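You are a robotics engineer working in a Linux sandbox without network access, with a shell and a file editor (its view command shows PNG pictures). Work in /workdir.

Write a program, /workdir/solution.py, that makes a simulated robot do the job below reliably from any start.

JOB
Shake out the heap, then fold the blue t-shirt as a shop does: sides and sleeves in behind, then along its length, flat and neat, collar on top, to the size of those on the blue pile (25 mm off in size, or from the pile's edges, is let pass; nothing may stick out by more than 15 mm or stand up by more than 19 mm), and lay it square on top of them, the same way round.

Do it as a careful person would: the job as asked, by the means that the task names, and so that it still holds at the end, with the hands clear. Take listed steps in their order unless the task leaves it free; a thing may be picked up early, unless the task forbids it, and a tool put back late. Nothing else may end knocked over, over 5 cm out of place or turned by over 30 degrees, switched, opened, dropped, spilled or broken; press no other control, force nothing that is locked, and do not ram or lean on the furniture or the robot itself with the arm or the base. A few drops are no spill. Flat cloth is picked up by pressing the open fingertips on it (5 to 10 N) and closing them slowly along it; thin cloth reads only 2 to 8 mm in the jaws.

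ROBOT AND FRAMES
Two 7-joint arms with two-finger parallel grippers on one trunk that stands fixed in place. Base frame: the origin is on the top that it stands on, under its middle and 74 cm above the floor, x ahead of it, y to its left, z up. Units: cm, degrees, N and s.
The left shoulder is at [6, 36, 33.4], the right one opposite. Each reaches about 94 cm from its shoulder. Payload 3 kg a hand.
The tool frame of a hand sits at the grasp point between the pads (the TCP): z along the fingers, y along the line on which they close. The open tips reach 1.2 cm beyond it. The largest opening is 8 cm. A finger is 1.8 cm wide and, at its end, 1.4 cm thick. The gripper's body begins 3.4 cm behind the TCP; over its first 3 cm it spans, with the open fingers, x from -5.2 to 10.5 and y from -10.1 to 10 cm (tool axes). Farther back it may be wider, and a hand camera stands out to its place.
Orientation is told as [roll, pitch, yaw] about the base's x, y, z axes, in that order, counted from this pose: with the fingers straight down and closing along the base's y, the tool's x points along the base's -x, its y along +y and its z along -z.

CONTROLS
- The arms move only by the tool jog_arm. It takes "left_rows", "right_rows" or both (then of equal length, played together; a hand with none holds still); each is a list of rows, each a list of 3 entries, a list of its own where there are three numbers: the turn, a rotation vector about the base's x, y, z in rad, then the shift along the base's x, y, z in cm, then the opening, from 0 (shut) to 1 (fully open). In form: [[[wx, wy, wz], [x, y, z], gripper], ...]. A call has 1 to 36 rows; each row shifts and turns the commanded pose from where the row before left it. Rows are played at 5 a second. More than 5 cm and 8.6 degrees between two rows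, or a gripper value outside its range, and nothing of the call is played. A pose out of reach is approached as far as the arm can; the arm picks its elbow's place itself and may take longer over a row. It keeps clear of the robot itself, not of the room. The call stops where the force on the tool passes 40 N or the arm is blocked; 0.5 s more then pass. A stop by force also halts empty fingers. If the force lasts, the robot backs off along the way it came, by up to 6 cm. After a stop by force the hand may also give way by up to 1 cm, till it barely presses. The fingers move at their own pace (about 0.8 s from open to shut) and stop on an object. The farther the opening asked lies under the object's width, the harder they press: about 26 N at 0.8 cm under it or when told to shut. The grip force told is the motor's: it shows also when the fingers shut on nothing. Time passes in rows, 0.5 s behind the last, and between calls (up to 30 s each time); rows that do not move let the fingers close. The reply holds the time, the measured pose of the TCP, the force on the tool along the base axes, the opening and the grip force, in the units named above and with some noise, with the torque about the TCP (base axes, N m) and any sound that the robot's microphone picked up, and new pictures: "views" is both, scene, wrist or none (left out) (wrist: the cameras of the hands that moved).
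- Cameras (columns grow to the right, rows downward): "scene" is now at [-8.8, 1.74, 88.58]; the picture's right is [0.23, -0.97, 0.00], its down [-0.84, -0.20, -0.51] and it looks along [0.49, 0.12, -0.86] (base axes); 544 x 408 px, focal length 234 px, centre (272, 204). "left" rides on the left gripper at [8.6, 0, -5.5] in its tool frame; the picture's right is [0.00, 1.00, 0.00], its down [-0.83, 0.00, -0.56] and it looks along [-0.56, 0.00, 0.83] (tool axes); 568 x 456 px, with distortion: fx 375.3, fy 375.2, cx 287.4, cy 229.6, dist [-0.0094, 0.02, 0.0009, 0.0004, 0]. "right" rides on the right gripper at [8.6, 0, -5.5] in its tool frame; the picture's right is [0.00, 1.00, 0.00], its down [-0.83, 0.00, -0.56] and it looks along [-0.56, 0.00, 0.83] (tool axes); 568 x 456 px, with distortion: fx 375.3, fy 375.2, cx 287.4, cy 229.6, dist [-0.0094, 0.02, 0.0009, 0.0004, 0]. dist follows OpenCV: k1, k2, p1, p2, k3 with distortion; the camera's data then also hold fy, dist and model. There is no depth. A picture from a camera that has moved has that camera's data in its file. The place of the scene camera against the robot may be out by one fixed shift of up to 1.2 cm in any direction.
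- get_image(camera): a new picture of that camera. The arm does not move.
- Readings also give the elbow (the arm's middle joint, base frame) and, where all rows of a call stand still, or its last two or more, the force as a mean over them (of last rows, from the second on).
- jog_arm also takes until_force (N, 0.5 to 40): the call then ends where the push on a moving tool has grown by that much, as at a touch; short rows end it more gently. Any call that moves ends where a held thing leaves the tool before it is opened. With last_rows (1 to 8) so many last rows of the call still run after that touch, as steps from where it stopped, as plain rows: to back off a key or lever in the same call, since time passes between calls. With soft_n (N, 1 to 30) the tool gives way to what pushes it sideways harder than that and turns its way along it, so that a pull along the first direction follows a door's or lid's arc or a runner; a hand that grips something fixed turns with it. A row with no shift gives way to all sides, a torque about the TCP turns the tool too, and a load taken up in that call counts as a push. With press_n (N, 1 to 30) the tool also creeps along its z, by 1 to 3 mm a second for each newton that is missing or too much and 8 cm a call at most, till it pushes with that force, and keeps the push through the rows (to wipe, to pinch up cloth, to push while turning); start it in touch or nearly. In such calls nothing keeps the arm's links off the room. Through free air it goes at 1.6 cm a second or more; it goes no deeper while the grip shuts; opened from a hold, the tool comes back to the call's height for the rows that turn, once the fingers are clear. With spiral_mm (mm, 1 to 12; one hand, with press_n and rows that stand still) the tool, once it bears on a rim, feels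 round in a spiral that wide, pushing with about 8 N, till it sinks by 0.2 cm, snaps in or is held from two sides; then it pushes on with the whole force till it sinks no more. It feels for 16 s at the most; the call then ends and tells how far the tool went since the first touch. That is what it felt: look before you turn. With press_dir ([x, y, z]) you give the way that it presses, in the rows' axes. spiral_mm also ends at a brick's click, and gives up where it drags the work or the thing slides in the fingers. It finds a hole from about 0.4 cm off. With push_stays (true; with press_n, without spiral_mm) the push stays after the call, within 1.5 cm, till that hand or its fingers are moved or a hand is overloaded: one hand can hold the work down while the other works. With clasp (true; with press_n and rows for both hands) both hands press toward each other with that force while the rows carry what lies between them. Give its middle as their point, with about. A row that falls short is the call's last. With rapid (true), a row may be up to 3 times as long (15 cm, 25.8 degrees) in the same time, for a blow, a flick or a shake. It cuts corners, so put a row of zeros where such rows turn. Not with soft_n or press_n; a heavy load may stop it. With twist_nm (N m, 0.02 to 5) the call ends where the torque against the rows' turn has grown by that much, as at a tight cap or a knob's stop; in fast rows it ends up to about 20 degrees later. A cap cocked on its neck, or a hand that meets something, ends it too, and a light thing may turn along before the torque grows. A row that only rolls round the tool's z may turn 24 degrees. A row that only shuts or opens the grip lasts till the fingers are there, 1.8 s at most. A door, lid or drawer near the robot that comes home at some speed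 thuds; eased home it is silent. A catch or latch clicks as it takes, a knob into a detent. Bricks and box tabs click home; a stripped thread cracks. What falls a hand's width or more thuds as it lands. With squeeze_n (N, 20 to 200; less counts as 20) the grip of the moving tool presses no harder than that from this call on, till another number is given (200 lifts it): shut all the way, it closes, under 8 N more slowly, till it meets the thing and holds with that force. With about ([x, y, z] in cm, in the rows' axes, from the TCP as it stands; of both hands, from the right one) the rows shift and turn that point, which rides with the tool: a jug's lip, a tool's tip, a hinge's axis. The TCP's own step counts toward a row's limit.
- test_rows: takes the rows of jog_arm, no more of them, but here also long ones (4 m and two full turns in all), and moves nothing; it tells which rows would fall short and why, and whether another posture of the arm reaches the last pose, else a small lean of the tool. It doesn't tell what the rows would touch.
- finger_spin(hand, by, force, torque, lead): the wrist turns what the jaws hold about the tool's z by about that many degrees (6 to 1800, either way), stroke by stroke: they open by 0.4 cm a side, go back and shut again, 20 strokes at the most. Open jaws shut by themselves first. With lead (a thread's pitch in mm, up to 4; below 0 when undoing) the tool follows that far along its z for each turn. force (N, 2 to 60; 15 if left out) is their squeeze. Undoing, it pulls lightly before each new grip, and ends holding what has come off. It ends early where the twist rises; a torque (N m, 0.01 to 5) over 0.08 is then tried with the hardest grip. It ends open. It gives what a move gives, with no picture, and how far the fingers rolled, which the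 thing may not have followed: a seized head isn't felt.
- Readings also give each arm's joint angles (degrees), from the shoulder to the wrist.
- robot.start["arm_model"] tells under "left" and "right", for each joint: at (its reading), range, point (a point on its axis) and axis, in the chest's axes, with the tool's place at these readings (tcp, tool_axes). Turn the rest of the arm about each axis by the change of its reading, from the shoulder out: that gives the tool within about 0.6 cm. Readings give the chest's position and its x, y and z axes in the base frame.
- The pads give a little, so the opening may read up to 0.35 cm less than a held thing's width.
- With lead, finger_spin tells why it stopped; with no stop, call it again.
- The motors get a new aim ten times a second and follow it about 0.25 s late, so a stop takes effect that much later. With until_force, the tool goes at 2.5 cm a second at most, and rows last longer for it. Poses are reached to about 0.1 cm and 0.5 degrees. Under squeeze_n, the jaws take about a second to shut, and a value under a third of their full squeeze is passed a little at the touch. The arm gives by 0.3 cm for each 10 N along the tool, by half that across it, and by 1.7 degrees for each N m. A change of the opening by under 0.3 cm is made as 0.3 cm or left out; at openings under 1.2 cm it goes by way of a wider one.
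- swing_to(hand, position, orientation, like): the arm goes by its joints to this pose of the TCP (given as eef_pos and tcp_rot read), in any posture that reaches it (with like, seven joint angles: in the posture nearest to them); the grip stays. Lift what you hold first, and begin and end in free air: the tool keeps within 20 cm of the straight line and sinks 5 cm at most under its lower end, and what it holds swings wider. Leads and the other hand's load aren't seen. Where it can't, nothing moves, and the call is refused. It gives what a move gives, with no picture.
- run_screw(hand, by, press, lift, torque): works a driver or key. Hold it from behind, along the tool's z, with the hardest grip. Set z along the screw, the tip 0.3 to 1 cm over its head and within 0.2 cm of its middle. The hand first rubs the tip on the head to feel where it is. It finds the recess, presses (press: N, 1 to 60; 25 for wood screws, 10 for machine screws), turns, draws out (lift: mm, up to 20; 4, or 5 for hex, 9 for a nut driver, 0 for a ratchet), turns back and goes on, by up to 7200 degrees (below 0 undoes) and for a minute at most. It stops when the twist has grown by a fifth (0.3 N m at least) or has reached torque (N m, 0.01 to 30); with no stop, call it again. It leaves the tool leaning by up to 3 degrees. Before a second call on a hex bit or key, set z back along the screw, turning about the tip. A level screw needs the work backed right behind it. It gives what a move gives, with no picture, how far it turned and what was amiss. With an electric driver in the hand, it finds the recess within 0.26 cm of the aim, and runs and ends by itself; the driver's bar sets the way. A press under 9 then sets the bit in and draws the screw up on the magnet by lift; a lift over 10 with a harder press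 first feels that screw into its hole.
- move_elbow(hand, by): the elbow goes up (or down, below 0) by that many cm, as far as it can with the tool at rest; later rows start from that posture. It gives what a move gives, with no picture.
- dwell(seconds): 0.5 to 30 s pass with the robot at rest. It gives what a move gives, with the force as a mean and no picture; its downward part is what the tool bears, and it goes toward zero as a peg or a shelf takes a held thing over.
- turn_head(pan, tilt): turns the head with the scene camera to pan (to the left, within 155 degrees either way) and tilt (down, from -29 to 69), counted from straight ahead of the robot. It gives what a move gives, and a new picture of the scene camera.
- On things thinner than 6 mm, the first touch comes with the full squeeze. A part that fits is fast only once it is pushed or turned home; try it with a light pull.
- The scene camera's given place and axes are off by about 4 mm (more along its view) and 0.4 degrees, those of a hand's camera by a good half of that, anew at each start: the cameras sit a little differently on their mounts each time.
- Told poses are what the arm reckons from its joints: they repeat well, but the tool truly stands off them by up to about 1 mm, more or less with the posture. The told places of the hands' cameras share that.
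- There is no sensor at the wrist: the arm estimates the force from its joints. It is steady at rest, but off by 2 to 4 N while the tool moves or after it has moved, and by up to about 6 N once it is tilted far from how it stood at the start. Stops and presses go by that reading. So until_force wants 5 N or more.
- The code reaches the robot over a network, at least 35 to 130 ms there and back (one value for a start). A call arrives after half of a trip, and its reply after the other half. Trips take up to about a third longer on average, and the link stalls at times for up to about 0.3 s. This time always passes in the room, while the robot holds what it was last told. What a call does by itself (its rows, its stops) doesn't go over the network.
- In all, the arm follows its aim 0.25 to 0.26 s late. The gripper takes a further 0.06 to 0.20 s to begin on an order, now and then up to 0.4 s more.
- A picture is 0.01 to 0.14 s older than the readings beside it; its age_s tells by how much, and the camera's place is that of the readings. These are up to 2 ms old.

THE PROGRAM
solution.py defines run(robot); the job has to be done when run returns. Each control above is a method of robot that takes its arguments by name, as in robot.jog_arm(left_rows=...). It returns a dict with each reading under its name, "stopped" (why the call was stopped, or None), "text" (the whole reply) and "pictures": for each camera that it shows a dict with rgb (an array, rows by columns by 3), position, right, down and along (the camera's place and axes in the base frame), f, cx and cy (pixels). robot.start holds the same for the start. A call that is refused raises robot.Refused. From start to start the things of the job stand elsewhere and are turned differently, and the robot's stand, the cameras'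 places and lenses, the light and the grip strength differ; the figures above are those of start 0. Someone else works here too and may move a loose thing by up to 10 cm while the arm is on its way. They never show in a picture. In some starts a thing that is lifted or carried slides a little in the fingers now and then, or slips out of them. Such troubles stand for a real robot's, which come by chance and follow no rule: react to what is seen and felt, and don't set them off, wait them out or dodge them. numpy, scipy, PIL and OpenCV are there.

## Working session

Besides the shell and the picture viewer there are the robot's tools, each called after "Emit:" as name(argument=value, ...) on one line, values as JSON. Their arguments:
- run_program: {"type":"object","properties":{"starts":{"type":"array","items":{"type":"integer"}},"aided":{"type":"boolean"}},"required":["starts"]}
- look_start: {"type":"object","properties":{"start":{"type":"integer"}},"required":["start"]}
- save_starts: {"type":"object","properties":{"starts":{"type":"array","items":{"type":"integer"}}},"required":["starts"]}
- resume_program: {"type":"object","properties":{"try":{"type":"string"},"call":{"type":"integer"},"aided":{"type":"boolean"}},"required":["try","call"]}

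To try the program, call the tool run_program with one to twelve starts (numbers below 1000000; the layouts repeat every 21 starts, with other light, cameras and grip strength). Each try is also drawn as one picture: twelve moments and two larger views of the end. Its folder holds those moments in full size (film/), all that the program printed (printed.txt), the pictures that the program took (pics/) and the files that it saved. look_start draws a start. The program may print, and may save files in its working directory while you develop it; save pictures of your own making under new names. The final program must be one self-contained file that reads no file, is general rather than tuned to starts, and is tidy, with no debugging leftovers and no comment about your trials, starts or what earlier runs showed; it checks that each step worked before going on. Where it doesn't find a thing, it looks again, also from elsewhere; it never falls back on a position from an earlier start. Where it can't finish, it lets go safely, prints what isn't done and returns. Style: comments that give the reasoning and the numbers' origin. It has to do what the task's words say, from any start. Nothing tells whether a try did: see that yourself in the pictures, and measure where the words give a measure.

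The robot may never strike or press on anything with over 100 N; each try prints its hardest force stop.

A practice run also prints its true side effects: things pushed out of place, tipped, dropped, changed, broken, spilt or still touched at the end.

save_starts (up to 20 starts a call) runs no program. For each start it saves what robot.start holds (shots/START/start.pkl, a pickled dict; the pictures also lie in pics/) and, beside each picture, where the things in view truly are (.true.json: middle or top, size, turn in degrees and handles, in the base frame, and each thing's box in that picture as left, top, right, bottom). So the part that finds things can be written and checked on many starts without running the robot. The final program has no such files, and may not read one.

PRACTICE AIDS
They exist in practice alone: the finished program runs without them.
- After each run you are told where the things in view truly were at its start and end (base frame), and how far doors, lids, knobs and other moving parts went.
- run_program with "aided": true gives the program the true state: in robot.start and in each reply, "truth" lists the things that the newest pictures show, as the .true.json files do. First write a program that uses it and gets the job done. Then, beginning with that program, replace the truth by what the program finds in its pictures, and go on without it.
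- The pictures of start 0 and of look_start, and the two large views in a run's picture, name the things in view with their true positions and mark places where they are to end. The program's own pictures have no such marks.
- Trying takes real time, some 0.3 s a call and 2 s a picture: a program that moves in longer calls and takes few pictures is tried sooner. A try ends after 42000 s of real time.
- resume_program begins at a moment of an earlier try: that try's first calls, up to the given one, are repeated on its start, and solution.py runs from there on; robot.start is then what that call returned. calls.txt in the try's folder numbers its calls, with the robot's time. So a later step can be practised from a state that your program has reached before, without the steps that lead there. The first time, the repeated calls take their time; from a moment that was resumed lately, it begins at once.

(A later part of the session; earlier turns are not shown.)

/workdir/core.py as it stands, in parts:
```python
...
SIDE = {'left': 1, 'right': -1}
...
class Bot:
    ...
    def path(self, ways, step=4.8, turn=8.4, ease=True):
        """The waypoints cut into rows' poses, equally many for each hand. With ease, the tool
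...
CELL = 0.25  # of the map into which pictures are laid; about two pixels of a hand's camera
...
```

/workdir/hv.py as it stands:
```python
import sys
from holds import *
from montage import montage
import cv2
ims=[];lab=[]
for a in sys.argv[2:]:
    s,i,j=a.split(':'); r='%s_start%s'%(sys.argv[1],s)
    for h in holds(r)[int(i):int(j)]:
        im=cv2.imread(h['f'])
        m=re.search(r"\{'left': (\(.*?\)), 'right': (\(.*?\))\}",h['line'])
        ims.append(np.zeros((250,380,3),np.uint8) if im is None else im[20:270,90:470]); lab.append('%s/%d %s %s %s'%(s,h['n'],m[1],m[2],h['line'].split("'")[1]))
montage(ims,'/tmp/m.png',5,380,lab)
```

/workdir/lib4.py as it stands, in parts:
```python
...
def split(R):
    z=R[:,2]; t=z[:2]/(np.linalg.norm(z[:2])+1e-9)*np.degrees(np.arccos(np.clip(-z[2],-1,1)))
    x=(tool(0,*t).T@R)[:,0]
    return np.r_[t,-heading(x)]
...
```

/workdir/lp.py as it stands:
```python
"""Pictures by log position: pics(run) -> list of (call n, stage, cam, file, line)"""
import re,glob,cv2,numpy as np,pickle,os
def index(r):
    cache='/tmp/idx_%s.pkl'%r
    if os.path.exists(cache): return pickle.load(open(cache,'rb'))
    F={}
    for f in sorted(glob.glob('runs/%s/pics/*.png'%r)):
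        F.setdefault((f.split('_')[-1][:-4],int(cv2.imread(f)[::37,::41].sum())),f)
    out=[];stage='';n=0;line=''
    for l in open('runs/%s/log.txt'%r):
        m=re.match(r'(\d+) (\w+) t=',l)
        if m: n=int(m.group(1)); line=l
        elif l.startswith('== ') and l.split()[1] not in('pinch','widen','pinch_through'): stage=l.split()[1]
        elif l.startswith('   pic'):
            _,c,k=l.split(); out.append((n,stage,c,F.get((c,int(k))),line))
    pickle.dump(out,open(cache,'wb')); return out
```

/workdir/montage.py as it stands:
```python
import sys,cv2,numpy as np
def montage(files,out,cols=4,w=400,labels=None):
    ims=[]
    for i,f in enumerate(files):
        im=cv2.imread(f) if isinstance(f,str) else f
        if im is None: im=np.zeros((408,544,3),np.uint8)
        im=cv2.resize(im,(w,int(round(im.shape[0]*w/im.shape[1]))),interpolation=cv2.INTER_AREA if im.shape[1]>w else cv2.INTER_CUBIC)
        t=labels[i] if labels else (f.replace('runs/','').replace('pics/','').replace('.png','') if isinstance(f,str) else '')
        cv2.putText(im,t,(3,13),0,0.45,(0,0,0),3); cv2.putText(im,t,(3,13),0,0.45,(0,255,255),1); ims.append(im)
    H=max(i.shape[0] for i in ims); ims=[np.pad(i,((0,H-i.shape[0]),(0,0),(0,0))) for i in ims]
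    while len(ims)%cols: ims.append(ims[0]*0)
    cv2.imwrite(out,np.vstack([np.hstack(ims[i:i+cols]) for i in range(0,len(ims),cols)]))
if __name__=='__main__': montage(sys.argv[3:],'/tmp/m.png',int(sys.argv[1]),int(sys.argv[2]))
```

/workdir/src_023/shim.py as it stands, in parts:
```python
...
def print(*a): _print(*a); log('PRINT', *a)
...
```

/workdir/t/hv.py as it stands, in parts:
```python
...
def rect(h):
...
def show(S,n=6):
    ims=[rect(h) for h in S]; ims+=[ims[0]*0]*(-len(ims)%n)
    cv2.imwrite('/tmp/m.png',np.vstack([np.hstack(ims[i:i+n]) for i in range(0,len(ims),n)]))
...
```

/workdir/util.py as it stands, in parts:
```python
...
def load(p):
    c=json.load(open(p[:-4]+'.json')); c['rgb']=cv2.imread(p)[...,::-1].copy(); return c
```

```bash
cd /workdir; python3 t/pins.py; python3 t/allholds.py; cat t/cls.py; cat t/hv.py; cat pk.py; cat t/dry_s.py; ls runs | tr '\n' ' '
```

```text
265
443
import sys; sys.path.insert(0,'/workdir/t')
from hv import *
np.set_printoptions(precision=0,suppress=True,linewidth=200)
K={(0,2):'diagonal',(1,3):'diagonal',(2,0):'mirrored',(3,1):'mirrored',(3,2):'sleeves',(2,3):'sleeves',(0,3):'side',(1,2):'side',(3,0):'mside',(2,1):'mside'}
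for h in H: h['k']=K.get(label(h),'other'); h['span']=h['L'][1]-h['R'][1]; h['p']=np.median(h['depth'][1:].reshape(10,10),axis=1)
if __name__=='__main__':
  for k in ('diagonal','mirrored','sleeves','side','mside','other'):
    S=[h for h in H if h['k']==k and h['run']>='018']
    P=np.array([h['p'] for h in S]); print(k,len(S)); 
    for q in (10,50,90): print('   ',q,np.percentile(P,q,axis=0),np.percentile([h['span'] for h in S],q).round())
  for h in H:
    if h['k'] in('sleeves','mirrored') and h['run']>='018': print(h['k'],h['run'],h['p'],round(h['span']),h['depth'].max(),round(h['ink'],3))
import sys,pickle,re; sys.path.insert(0,'/workdir')
import numpy as np,cv2
from util import load
import core
H=pickle.load(open('/tmp/holds.pkl','rb'))
def label(h):
    d=[np.linalg.norm(h['T'][:4]-np.array(h[k]),axis=1) for k in 'LR']
    return tuple(int(x.argmin()) if x.min()<6.5 else -1 for x in d)
def rect(h):
    c=load(h['f']); L,R=np.array(h['L']),np.array(h['R'])
    Y,Z=np.meshgrid(np.arange(45,-45,-0.4),np.arange(76,-4,-0.4)); P=np.stack([0*Y+47,Y,Z],-1)
    from util import project
    uv=project(c,P).astype(np.float32); im=cv2.remap(c['rgb'][...,::-1],uv[...,0],uv[...,1],cv2.INTER_LINEAR)
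    im=np.clip(255*(im/255.)**0.65,0,255).astype(np.uint8)
    for k,p in enumerate(h['T']): cv2.putText(im,'0123n'[k],(int((45-p[1])/0.4)-4,int((76-p[2])/0.4)+4),0,0.45,(0,255,255) if p[0]<47 else (0,0,255),1)
    cv2.putText(im,'%s %s'%(h['run'].replace('_start','/'),label(h)),(2,12),0,0.42,(0,0,255),1)
    cv2.putText(im,re.search(r"\('([^']*)",h['line'])[1]+' %.0f'%(L[1]-R[1]),(2,195),0,0.45,(0,0,160),1)
    return im
def show(S,n=6):
    ims=[rect(h) for h in S]; ims+=[ims[0]*0]*(-len(ims)%n)
    cv2.imwrite('/tmp/m.png',np.vstack([np.hstack(ims[i:i+n]) for i in range(0,len(ims),n)]))
if __name__=='__main__':
    from collections import Counter
    print(Counter((label(h),re.search(r"\('([^']*)",h['line'])[1]) for h in H))
    show([h for h in H if eval(sys.argv[1])])
"""what the hand saw before each corner pinch: pk.py stage-regex RUN_start..."""
import sys,re,cv2,numpy as np
from lp import index
from util import top,load
ims=[]
for r in sys.argv[2:]:
    r=r.replace('/','_start')
    I={(x[0],x[2]):x[3] for x in index(r)}; st=''; pend=None
    for l in open('runs/%s/log.txt'%r):
        m=re.match(r'(\d+) (\w+) t=([\d.]+) real=(\d+) L (\[.*?\]) .* R (\[.*?\]) ',l)
        if m: n,L,R=int(m[1]),eval(m[5]),eval(m[6])
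        if l.startswith('   truth'): T=np.array(re.findall(r'-?\d+\.\d+',l)[:15],float).reshape(5,3)
        if l.startswith('== ') and not l.startswith('== pinch'): st=l[3:].strip()
        if l.startswith('== pinch ') and re.search(sys.argv[1],st) and st.split()[0] in('take_lowest','change_corner','pick_up'):
            hand='left' if "{'left'" in l else 'right'; f=I.get((n,hand)) or I.get((n,'left')) or I.get((n-2,'left'))
            p=[float(x) for x in re.findall(r'-?\d+\.\d+',l.replace('float64',''))[:2]]
            if not f: continue
            xr,yr=(p[0]-18,p[0]+18),(p[1]-22,p[1]+22)
            im=np.clip(top(load(f),xr,yr,0.18,0.5)*1.3,0,255).astype(np.uint8)
            px=lambda q:(int((yr[1]-q[1])/0.18),int((xr[1]-q[0])/0.18))
            cv2.circle(im,px(p),4,(0,0,255),1)
            for k,q in enumerate(T):
                if q[2]<8: cv2.putText(im,'0123n'[k],np.add(px(q),(-4,4)).tolist(),0,0.45,(0,255,255),1)
            cv2.putText(im,'%s n%d %s'%(r.replace('_start','/'),n,st.split()[0][:4]+' '+hand[0]),(22,192),0,0.42,(0,0,200),1)
            ims.append(im[:200,:244])
n=6; ims+=[ims[0]*0]*(-len(ims)%n)
cv2.imwrite('/tmp/m.png',np.vstack([np.hstack(ims[i:i+n]) for i in range(0,len(ims),n)]))
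import sys,time,pickle,copy; sys.path.insert(0,'/workdir')
import numpy as np, cv2, solution as core
from solution import both,Rect,MAP,heading,HANDS
from mock import Mock
np.set_printoptions(precision=1,suppress=True,linewidth=200)
Rect.__repr__=lambda s:'Rect(%.1f %.1f a=%.1f %.1fx%.1f)'%(*s.centre,s.angle,s.length,s.width)
W={'shirt':None,'ink':None,'pile':None,'hangs':[]}
def disc(c,r): return np.linalg.norm(MAP-c,axis=2)<r
def box(r): return r.outside(MAP)<0
def spike(a,b,w=8):
    a,b=np.array(a,float),np.array(b,float); r=Rect(a,heading(b-a)); q=r.local(MAP); L=np.linalg.norm(b-a)
    return (q[...,0]>0)&(np.abs(q[...,1])<w*(1-q[...,0]/L))
def fake(picture,points):
    p=W['pile']; cloth=box(p); ink=box(Rect(p.at(8,0),p.angle,13,15))
    if W['shirt'] is not None: cloth=cloth|W['shirt']
    if W['ink'] is not None: ink=ink|W['ink']
    return cloth,ink
core.cloth_and_ink=fake
def before(name,f):
    g=getattr(core,name)
    def w(bot,*a,**k):
        if not QUIET: print('==',name,a if name in('push','take_lowest','change_corner') else '')
        m.stage=name; f(bot,*a,**k); return g(bot,*a,**k)
    setattr(core,name,w)
def after(name,f):
    g=getattr(core,name)
    def w(bot,*a,**k):
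        r=g(bot,*a,**k); f(bot,*a,**k); return r
    setattr(core,name,w)
def S(shirt,ink=None): W['shirt'],W['ink']=shirt,ink
before('pick_up',lambda b:S(disc((43,10),9)|spike((43,10),TIP)))
before('take_lowest',lambda b,h:S(spike((46,-25),(47,3)) if h=='right' else spike((46,10),(48,-20))))
before('change_corner',lambda b,h,t,d:S(disc((40,0),12)|spike((40,0),(52,13) if t[0]>0 else (24,-9) if h=='right' else (31,13))))
before('hold_up',lambda b:W.update(now=W['hangs'].pop(0)))
before('lay_face_up',lambda b:0)
before("fold_sides",lambda b:S(box(Rect((38.5,-6),90,58,30)),box(Rect((27,-10),90,2.5,14))))
before('see_strip',lambda b:S(box(Rect((40,-8),90,68,25)),box(Rect((40,-16),90,13,15))))
before('fold_length',lambda b,t:0)
before('see_packet',lambda b,t:S(box(Rect((40,-18.3),90,33.5,27))))
before('draw_onto_pile',lambda b,p:0)
before('check_stack',lambda b,p:S(None))
before('clear_pile',lambda b:S(box(Rect((42,-8),90,30,25))) if BESIDE else 0)
BESIDE=0
FAIL=[]
def chk(b,p):
    if FAIL: FAIL.pop(); raise core.Failed('forced')
before('check_stack',chk)
before('slide_pile',lambda b,p:0)
def pushed(b,f):
    p=b.pile; W['pile']=p.moved(p.centre+RNG.normal(0,NOISE,2),p.angle+RNG.normal(0,3*NOISE)); print('   push',f,'->',W['pile'])
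after('slide_pile',pushed)
H={'diagonal':(78,[2,8,16,43,43,42,39,37,31,22],0),'mirrored':(78,[2,8,16,43,43,42,39,37,31,22][::-1],0),'sleeves':(68,[6,11,50,50,50,49,49,48,48,5],.04),'sleeves-':(68,[6,11,50,50,50,49,49,48,48,5],0),'side':(58,[40,41,43,46,47,49,52,67,64,54],.04),'side-':(58,[40,41,43,46,47,49,52,67,64,54],0),'other':(45,[60]*10,0),'short':(68,[26]*10,0),'tangled':(68,[20]*10,0),'left':(58,[54,64,67,52,49,47,46,43,41,40],0)}
_widen=core.widen
core.widen=lambda b,span,**k:_widen(b,min(span,H[W['now']][0]) if span>70 else span,**k)
def outline(bot):
    s,d,i=H[W['now']]; return np.array(d,float)[np.minimum(np.arange(101)//10,9)],i
core.hanging_outline=outline
FL=[]
core.flare=lambda b:FL.pop(0) if FL else 0
class M(Mock):
    def jog_arm(s,**k):
        import io,contextlib
        f=io.StringIO()
        with contextlib.redirect_stdout(f): r=Mock.jog_arm(s,**k)
        for l in f.getvalue().splitlines(): print(s.stage if QUIET else '',l)
        return r
def go(home,hangs,shot=0,tip=(29,17),quiet=True,noise=0,seed=0):
    global m,QUIET,TIP,NOISE,RNG
    QUIET,TIP,NOISE,RNG=quiet,tip,noise,np.random.default_rng(seed)
    W.update(pile=Rect(*home,35.2,27.5),hangs=list(hangs),shirt=None,ink=None)
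    m=M(pickle.load(open('/workdir/shots/%d/start.pkl'%shot,'rb')),quiet); m.stage='start'
    t=time.process_time(); core.run(m); print('  home',home,'end',W['pile'],'t=%.0f cpu=%.0f'%(m.t,time.process_time()-t))
if __name__=='__main__':
    go(((35.1,51.9),1.7),['diagonal','side'],quiet=False)
002_start1 003_start0 004_start0 004_start1 005_start0 005_start1 005_start10 005_start2 005_start3 005_start4 005_start6 005_start9 006_start0 006_start11 006_start3 007_start0 007_start1 007_start10 007_start13 007_start18 007_start2 007_start3 007_start4 007_start5 007_start6 007_start7 007_start9 008_start0 008_start1 008_start2 008_start3 009_start0 009_start1 009_start10 009_start11 009_start2 009_start3 009_start4 009_start5 009_start6 009_start7 009_start8 009_start9 010_start0 010_start1 010_start10 010_start11 010_start2 010_start3 010_start4 010_start5 010_start6 010_start7 010_start8 010_start9 011_start2 012_start4 013_start0 013_start1 013_start10 013_start11 013_start2 013_start3 013_start4 013_start5 013_start6 013_start7 013_start8 013_start9 014_start0 014_start1 014_start10 014_start11 014_start2 014_start3 014_start4 014_start5 014_start6 014_start7 014_start8 014_start9 015_start3 016_start3 017_start0 017_start1 017_start10 017_start11 017_start2 017_start3 017_start4 017_start5 017_start6 017_start7 017_start8 017_start9 018_start0 018_start1 018_start10 018_start11 018_start2 018_start3 018_start4 018_start5 018_start6 018_start7 018_start8 018_start9 019_start0 019_start1 019_start10 019_start11 019_start13 019_start16 019_start3 019_start4 019_start5 019_start7 019_start8 019_start9 020_start0 020_start11 020_start12 020_start14 020_start15 020_start17 020_start18 020_start19 020_start20 020_start3 020_start6 020_start9 021_start0 021_start1 021_start12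 021_start13 021_start14 021_start17 021_start18 021_start19 021_start20 021_start3 021_start6 021_start9 022_start22 022_start23 022_start25 022_start26 022_start28 022_start29 022_start30 022_start31 022_start32 022_start36 022_start37 022_start39 023_start0 023_start12 023_start14 023_start19 023_start22 023_start25 023_start27 023_start29 023_start3 023_start31 023_start34 023_start37 
```

```bash
cd /workdir; cat > t/sharp.py <<'E'
import sys,pickle; sys.path.insert(0,'/workdir')
import numpy as np, core
from scipy.spatial import cKDTree
from core import SIDE,heading,unit,CELL
from collections import Counter
P=pickle.load(open('/tmp/pins.pkl','rb'))
def corner(points,toward,w,r=5):
    toward=np.array(toward,float); toward/=np.linalg.norm(toward)
    s=points@toward
    c=points[s>s.max()-15][::3]
    share=cKDTree(points).query_ball_point(c,r,return_length=True)*CELL**2/(np.pi*r*r)
    sc=c@toward-w*2*share
    k=sc.argmax()
    return c[k],share[k]
def lab(h,p):
    d=np.linalg.norm(h['T'][:,:2]-p,axis=1)+np.maximum(h['T'][:,2]-6,0)
    return '0123n'[d.argmin()] if d.min()<5.5 else '-'
if __name__=='__main__':
  for w in (0,6,12,20,30):
    C=Counter()
    for h in P:
        if not h['st'].startswith('take_lowest'): continue
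        s=SIDE[h['st'].split()[1]]
        p,sh=corner(h['pts'].astype(float),[-0.1,-s],w)
        hp=np.array(h['L'] if s>0 else h['R']); d=np.linalg.norm(h['T']-hp,axis=1); src='0123n'[d.argmin()] if d.min()<6.5 else '-'
        src={'0':'H','1':'H','2':'S','3':'S'}.get(src,src)
        l=lab(h,p); C[src+'>'+{'0':'H','1':'H','2':'S','3':'S'}.get(l,l)]+=1
    print(w,sorted(C.items()))
E
python3 t/sharp.py; python3 pk.py take_lowest 023/19 023/22 023/27 023/29 023/0
```

```text
0 [('->-', 6), ('->H', 6), ('->n', 2), ('H>-', 5), ('H>S', 10), ('H>n', 4), ('S>-', 1), ('S>H', 47), ('S>S', 16), ('n>-', 1), ('n>H', 6)]
6 [('->-', 5), ('->H', 7), ('->n', 2), ('H>-', 6), ('H>S', 10), ('H>n', 3), ('S>-', 1), ('S>H', 47), ('S>S', 16), ('n>-', 1), ('n>H', 6)]
12 [('->-', 5), ('->H', 7), ('->S', 1), ('->n', 1), ('H>-', 4), ('H>S', 12), ('H>n', 3), ('S>-', 1), ('S>H', 47), ('S>S', 16), ('n>-', 1), ('n>H', 6)]
20 [('->-', 5), ('->H', 8), ('->n', 1), ('H>-', 2), ('H>S', 14), ('H>n', 3), ('S>-', 1), ('S>H', 47), ('S>S', 16), ('n>-', 1), ('n>H', 6)]
30 [('->-', 6), ('->H', 7), ('->n', 1), ('H>-', 2), ('H>S', 14), ('H>n', 3), ('S>-', 1), ('S>H', 47), ('S>S', 16), ('n>-', 1), ('n>H', 6)]
```

View /tmp/m.png

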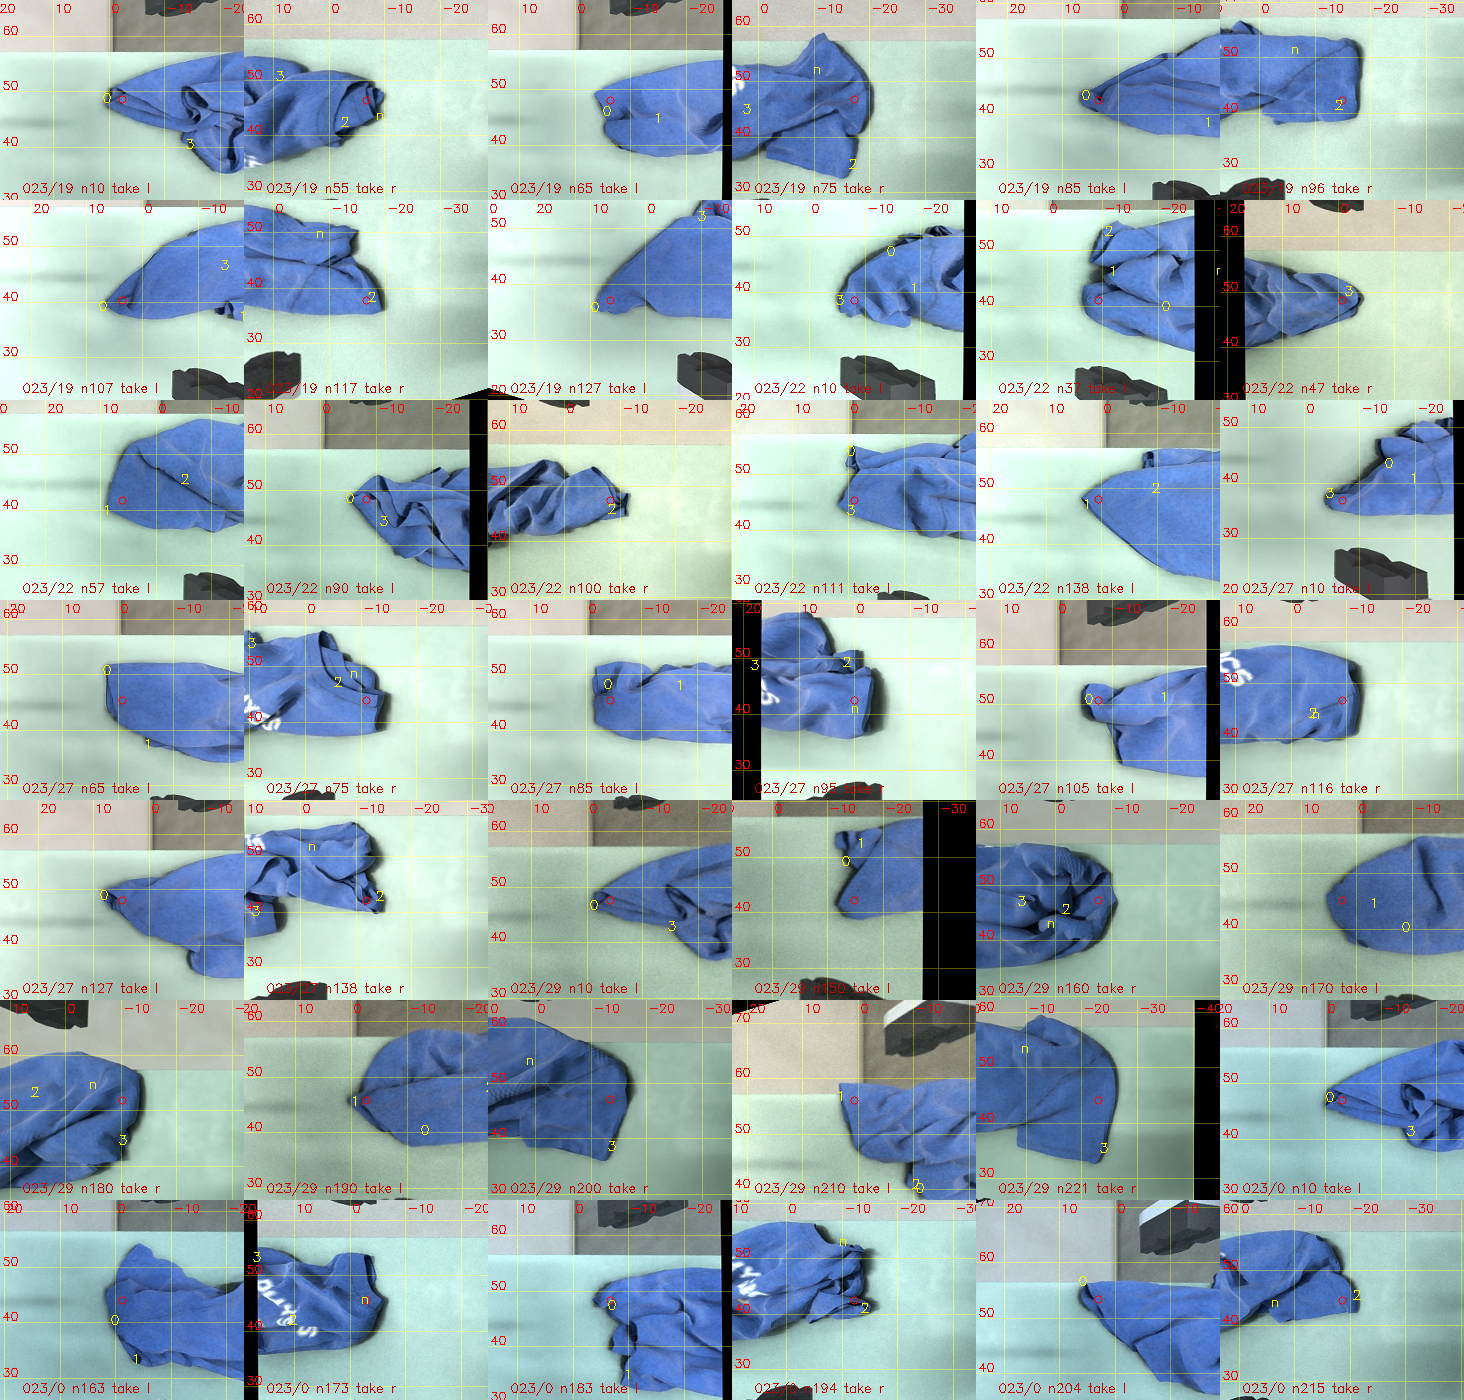

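```bash
cd /workdir; for s in 0 19 22 27 29 12 14; do echo "--- $s"; grep -E "^(--> hold_up|PRINT|== change|== take_l|== pick_up|--> widen)" runs/023_start$s/log.txt | sed -e 's/np.float64//g' | cut -c1-130 | awk '/widen/{w=$3;next} /hold_up/{printf "%s span %.0f\n",$0,w;next} {print}' | grep -v "^== " | head -40; done
```

```text
--- 0
PRINT FORCE ['check_stack']
--> hold_up ('diagonal', (42.5)) {'left': (0, 1.9), 'right': (2, 2.6)} span 73
--> hold_up ('sleeves', (45.0)) {'left': (3, 1.8), 'right': (2, 2.7)} span 64
--> hold_up ('diagonal', (40.0)) {'left': (0, 2.3), 'right': (2, 2.6)} span 74
--> hold_up ('side, front', (45.0)) {'left': (0, 1.8), 'right': (3, 1.3)} span 55
PRINT flare 1.75
PRINT flare 0.5
PRINT Attempt 1 failed: stopped in row 13 (left hand): the arm was blocked (arm near the other arm); the commanded pose is now the
--> hold_up ('other', (30.0)) {'left': (0, 2.2), 'right': (3, 27.1)} span 71
--> hold_up ('other', (21.5)) {'left': (0, 2.2), 'right': (2, 24.7)} span 66
--> hold_up ('other', (40.5)) {'left': (0, 1.2), 'right': (2, 25.3)} span 69
--> hold_up ('other', (33.0)) {'left': (0, 1.2), 'right': (2, 2.3)} span 74
--> hold_up ('other', (35.0)) {'left': (0, 2.0), 'right': (2, 2.0)} span 74
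--> hold_up ('diagonal', (43.0)) {'left': (0, 2.1), 'right': (2, 1.6)} span 74
PRINT CAP
--- 19
PRINT FORCE ['fold_sides']
--> hold_up ('diagonal', (42.0)) {'left': (0, 2.2), 'right': (2, 1.4)} span 73
--> hold_up ('sleeves', (46.0)) {'left': (3, 0.6), 'right': (2, 1.4)} span 64
--> hold_up ('diagonal', (41.5)) {'left': (0, 2.9), 'right': (2, 1.4)} span 74
--> hold_up ('side, front', (44.0)) {'left': (0, 2.8), 'right': (3, 1.6)} span 55
PRINT forced slip right
PRINT Attempt 1 failed: the right hand has no cloth
--> hold_up ('other', (31.5)) {'left': (0, 11.6), 'right': (2, 15.5)} span 67
--> hold_up ('other', (33.0)) {'left': (0, 0.5), 'right': (2, 15.7)} span 71
--> hold_up ('other', (39.0)) {'left': (0, 0.5), 'right': (2, 9.7)} span 74
--> hold_up ('other', (36.0)) {'left': (0, 1.8), 'right': (2, 10.0)} span 74
--> hold_up ('other', (38.0)) {'left': (0, 1.8), 'right': (2, 0.6)} span 74
--> hold_up ('other', (37.0)) {'left': (0, 3.4), 'right': (2, 0.7)} span 74
--> hold_up ('other', (37.5)) {'left': (0, 3.4), 'right': (2, 1.3)} span 74
--> hold_up ('other', (39.0)) {'left': (0, 3.3), 'right': (2, 1.3)} span 74
PRINT Attempt 2 failed: the shirt could not be shaken out
PRINT Not done: the shirt is not folded and laid on the pile
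--- 22
PRINT FORCE []
--> hold_up ('sleeves', (47.0)) {'left': (3, 2.5), 'right': (2, 1.7)} span 66
--> hold_up ('diagonal', (39.0)) {'left': (0, 2.1), 'right': (2, 1.7)} span 74
--> hold_up ('other', (68.5)) {'left': (0, 2.1), 'right': (3, 1.8)} span 49
--> hold_up ('other', (28.0)) {'left': (1, 6.3), 'right': (3, 1.7)} span 61
--> hold_up ('other', (25.5)) {'left': (1, 7.5), 'right': (3, 1.3)} span 66
--> hold_up ('diagonal', (43.5)) {'left': (1, 3.0), 'right': (3, 1.3)} span 74
--> hold_up ('sleeves', (48.0)) {'left': (2, 1.1), 'right': (3, 1.3)} span 74
--> hold_up ('diagonal', (42.0)) {'left': (1, 1.8), 'right': (3, 1.3)} span 74
PRINT Taking hold again: the left hand has no cloth
--> hold_up ('other', (26.0)) {'left': (0, 3.1), 'right': (2, 1.5)} span 66
PRINT Attempt 1 failed: the shirt could not be shaken out
--> hold_up ('other', (25.0)) {'left': (0, 3.1), 'right': (2, 0.4)} span 74
--> hold_up ('sleeves', (44.5)) {'left': (3, 1.4), 'right': (2, 0.4)} span 73
--> hold_up ('diagonal', (39.0)) {'left': (0, 3.5), 'right': (2, 0.4)} span 74
--> hold_up ('other', (61.5)) {'left': (0, 3.6), 'right': (3, 2.6)} span 43
--> hold_up ('diagonal', (42.5)) {'left': (1, 2.2), 'right': (3, 2.6)} span 73
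PRINT CAP
--- 27
PRINT FORCE []
--> hold_up ('sleeves', (49.0)) {'left': (3, 1.1), 'right': (2, 2.0)} span 67
--> hold_up ('diagonal', (41.0)) {'left': (0, 4.2), 'right': (2, 2.1)} span 73
--> hold_up ('side, front', (43.0)) {'left': (0, 4.2), 'right': (3, 0.8)} span 53
PRINT flare 4.0
PRINT flare 4.0
PRINT flare 2.75
PRINT FLAW a corner sticks out at the side
PRINT Attempt 1 failed: a corner sticks out at the side
--> hold_up ('other', (37.0)) {'left': (0, 2.9), 'right': (2, 30.5)} span 70
--> hold_up ('other', (31.5)) {'left': (0, 3.6), 'right': (2, 4.5)} span 73
--> hold_up ('other', (30.0)) {'left': (0, 2.7), 'right': (2, 6.1)} span 67
--> hold_up ('other', (28.5)) {'left': (0, 2.8), 'right': (2, 6.0)} span 64
--> hold_up ('other', (26.0)) {'left': (0, 2.3), 'right': (2, 6.3)} span 70
--> hold_up ('other', (35.0)) {'left': (0, 2.3), 'right': (2, 11.8)} span 74
--> hold_up ('other', (35.5)) {'left': (0, 2.9), 'right': (2, 11.9)} span 74
PRINT Attempt 2 failed: the shirt could not be shaken out
PRINT Not done: the shirt is not folded and laid on the pile
--- 29
PRINT FORCE []
--> hold_up ('diagonal', (43.5)) {'left': (0, 3.3), 'right': (2, 2.2)} span 72
--> hold_up ('sleeves', (49.5)) {'left': (3, 2.2), 'right': (2, 2.3)} span 63
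--> hold_up ('diagonal', (41.5)) {'left': (0, 2.6), 'right': (2, 2.3)} span 74
--> hold_up ('side, front', (46.5)) {'left': (0, 2.5), 'right': (3, 0.6)} span 55
PRINT flare 0.5
PRINT FLAW the shirt sticks out over the pile
PRINT Attempt 1 failed: the shirt sticks out over the pile
--> hold_up ('other', (39.5)) {'left': (1, 8.3), 'right': (2, 27.1)} span 62
--> hold_up ('other', (33.0)) {'left': (1, 8.4), 'right': (2, 17.0)} span 73
--> hold_up ('other', (33.0)) {'left': (1, 9.7), 'right': (3, 30.0)} span 74
--> hold_up ('other', (40.5)) {'left': (1, 10.4), 'right': (3, 7.3)} span 71
--> hold_up ('other', (40.5)) {'left': (1, 2.3), 'right': (3, 7.8)} span 72
--> hold_up ('other', (41.0)) {'left': (1, 2.3), 'right': (3, 6.4)} span 74
--> hold_up ('other', (45.5)) {'left': (1, 2.1), 'right': (3, 6.3)} span 74
PRINT Attempt 2 failed: the shirt could not be shaken out
PRINT Not done: the shirt is not folded and laid on the pile
--- 12
PRINT FORCE ['draw_onto_pile']
--> hold_up ('diagonal', (44.0)) {'left': (0, 3.2), 'right': (2, 2.0)} span 73
--> hold_up ('sleeves', (49.0)) {'left': (3, 1.9), 'right': (2, 1.9)} span 65
--> hold_up ('diagonal', (42.5)) {'left': (0, 2.8), 'right': (2, 1.9)} span 74
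--> hold_up ('side, front', (46.5)) {'left': (0, 2.8), 'right': (3, 1.8)} span 58
PRINT flare 0.5
PRINT forced slip right
PRINT Attempt 1 failed: the right hand has no cloth
--> hold_up ('other', (43.0)) {'left': (1, 3.5), 'right': (3, 18.4)} span 53
--> hold_up ('diagonal', (48.0)) {'left': (1, 2.7), 'right': (3, 1.0)} span 74
--> hold_up ('sleeves', (51.0)) {'left': (2, 1.4), 'right': (3, 1.0)} span 74
--> hold_up ('diagonal', (45.5)) {'left': (1, 1.9), 'right': (3, 1.0)} span 74
--> hold_up ('side, back', (47.0)) {'left': (1, 2.0), 'right': (2, 2.2)} span 53
--> hold_up ('diagonal', (47.0)) {'left': (0, 3.3), 'right': (2, 2.1)} span 74
--> hold_up ('side, front', (46.5)) {'left': (0, 3.2), 'right': (3, 1.5)} span 54
PRINT flare 0.5
PRINT CAP
--- 14
PRINT FORCE ['fold_length']
--> hold_up ('diagonal', (43.5)) {'left': (0, 2.7), 'right': (2, 2.4)} span 72
--> hold_up ('sleeves', (47.5)) {'left': (3, 1.5), 'right': (2, 2.4)} span 65
--> hold_up ('diagonal', (41.5)) {'left': (0, 2.8), 'right': (2, 2.4)} span 74
--> hold_up ('side, front', (45.5)) {'left': (0, 2.8), 'right': (3, 0.9)} span 55
PRINT flare 0.0
PRINT forced slip left
PRINT Attempt 1 failed: the left hand has no cloth
--> hold_up ('other', (40.5)) {'left': (2, 3.0), 'right': (3, 28.2)} span 50
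--> hold_up ('mirrored', (41.5)) {'left': (2, 3.1), 'right': (0, 3.8)} span 74
--> hold_up ('sleeves', (50.5)) {'left': (2, 3.1), 'right': (3, 2.6)} span 66
--> hold_up ('diagonal', (40.5)) {'left': (1, 1.9), 'right': (3, 2.4)} span 74
--> hold_up ('other', (71.0)) {'left': (1, 2.0), 'right': (2, 2.9)} span 46
--> hold_up ('diagonal', (48.0)) {'left': (0, 2.6), 'right': (2, 3.0)} span 74
--> hold_up ('sleeves', (49.0)) {'left': (3, 2.0), 'right': (2, 2.9)} span 69
--> hold_up ('diagonal', (45.0)) {'left': (0, 2.3), 'right': (2, 3.1)} span 74
--> hold_up ('side, front', (45.5)) {'left': (0, 2.3), 'right': (3, 1.5)} span 55
PRINT flare 0.25
PRINT CAP
```

```bash
cd /workdir; python3 t/hv.py "h['run']>='020' and 'other' in h['line']" | cut -c1-1500; python3 -c "
import cv2; print(cv2.imread('/tmp/m.png').shape)"
```

```text
Counter({((0, 2), 'diagonal'): 96, ((0, 3), 'side, front'): 55, ((3, 2), 'sleeves'): 36, ((0, -1), 'other'): 21, ((0, 2), 'other'): 21, ((-1, -1), 'other'): 19, ((1, 3), 'diagonal'): 12, ((0, 3), 'side'): 11, ((1, -1), 'diagonal'): 9, ((3, 2), 'other'): 8, ((3, 1), 'other'): 8, ((2, 3), 'sleeves'): 8, ((1, -1), 'other'): 7, ((2, 0), 'sleeve left'): 7, ((0, 2), 'sleeves'): 6, ((1, 2), 'other'): 5, ((0, 3), 'other'): 5, ((1, 3), 'other'): 5, ((2, 0), 'other'): 4, ((3, 0), 'other'): 4, ((3, -1), 'other'): 4, ((2, -1), 'other'): 4, ((1, 2), 'side, back'): 4, ((2, 0), 'mirrored'): 4, ((3, 2), 'diagonal'): 4, ((2, -1), 'diagonal'): 3, ((1, 2), 'side'): 3, ((3, 1), 'sleeves'): 3, ((-1, 0), 'other'): 3, ((0, 2), 'sleeve left'): 3, ((-1, 0), 'diagonal'): 3, ((2, 3), 'other'): 3, ((2, 0), 'diagonal'): 3, ((0, 1), 'other'): 3, ((-1, -1), 'diagonal'): 3, ((-1, 3), 'other'): 3, ((0, 2), 'mirrored'): 3, ((3, 1), 'mirrored'): 3, ((1, 3), 'sleeve left'): 2, ((3, 2), 'sleeve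 left'): 2, ((2, 3), 'sleeve left'): 2, ((1, 0), 'other'): 2, ((3, 1), 'sleeve left'): 2, ((-1, 1), 'other'): 2, ((0, -1), 'sleeve left'): 2, ((-1, 1), 'sleeve left'): 2, ((2, 1), 'sleeve left'): 2, ((0, -1), 'diagonal'): 2, ((2, -1), 'side'): 1, ((3, 0), 'sleeve left'): 1, ((2, 1), 'side'): 1, ((-1, 2), 'other'): 1, ((0, 1), 'side'): 1, ((-1, 2), 'sleeve left'): 1, ((1, -1), 'sleeve left'): 1, ((2, 1), 'other'): 1, ((-1, -1), 'side, front'): 1, ((-1, 2), 'sleeves'): 1, ((-1, 2), 'diagonal'): 1, ((-1, 3), 'sleeves'): 1, ((
(2200, 1350, 3)
```

```bash
cd /workdir; python3 - <<'E'
import sys; sys.path.insert(0,'t')
from hv import *
S=[h for h in H if h['run']>='022' and 'other' in h['line']]
print(len(S))
show(S,8)
E
```

```text
60
```

View /tmp/m.png

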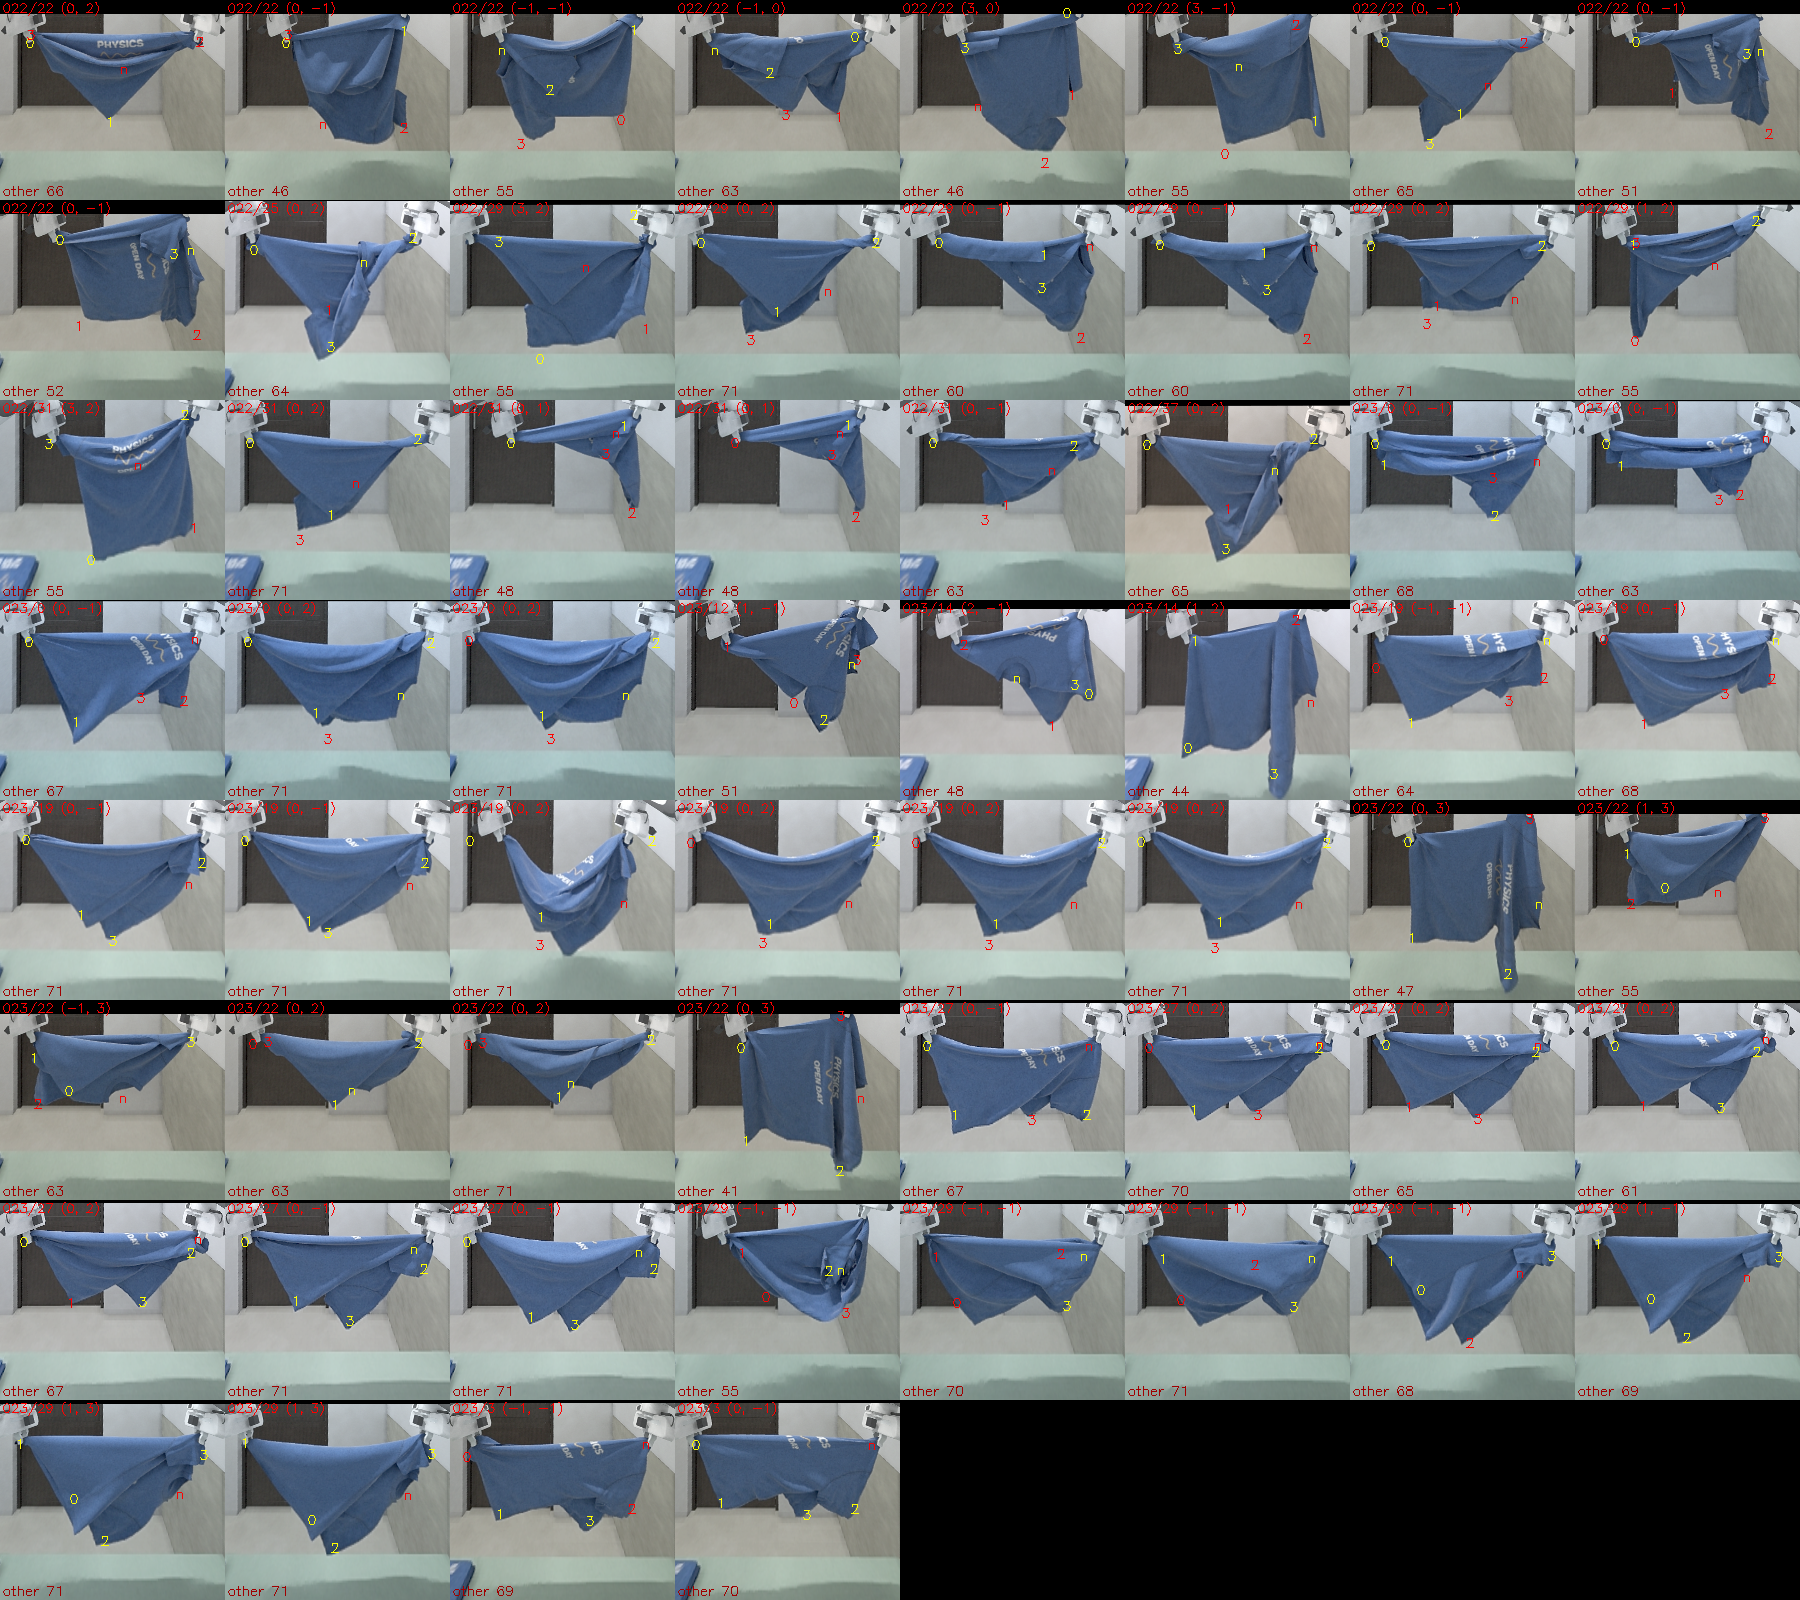

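```bash
cd /workdir; cat > t/tips.py <<'E'
import sys; sys.path.insert(0,'/workdir/t')
from cls import *
from scipy.signal import find_peaks
from scipy import ndimage as ndi
from collections import Counter
def tip(depth):
    peaks=find_peaks(np.r_[depth],prominence=2)[0]
    peaks=[p for p in peaks if depth[p]>0.65*depth.max()]
    return min(peaks,key=lambda p:abs(p-58),default=None)
if __name__=='__main__':
  C=Counter(); ims=[]
  for h in H:
    if h['run']<'022' or 'other' not in h['line']: continue
    long=abs(h['R'][2]-h['L'][2])<3
    if not long: continue
    t=tip(h['depth']); L,R=np.array(h['L']),np.array(h['R'])
    im=rect(h)
    if t is not None:
        p=L+(R-L)*t/100-[0,0,h['depth'][t]]
        cv2.circle(im,(int((45-p[1])/0.4),int((76-p[2])/0.4)),5,(0,255,0),1)
        cv2.putText(im,'%d%% d%.0f'%(t,h['depth'][t]),(120,195),0,0.45,(0,0,160),1)
    ims.append(im)
  n=8; ims+=[ims[0]*0]*(-len(ims)%n)
  cv2.imwrite('/tmp/m.png',np.vstack([np.hstack(ims[i:i+n]) for i in range(0,len(ims),n)]))
E
python3 t/tips.py
```

```text
(no output)
```

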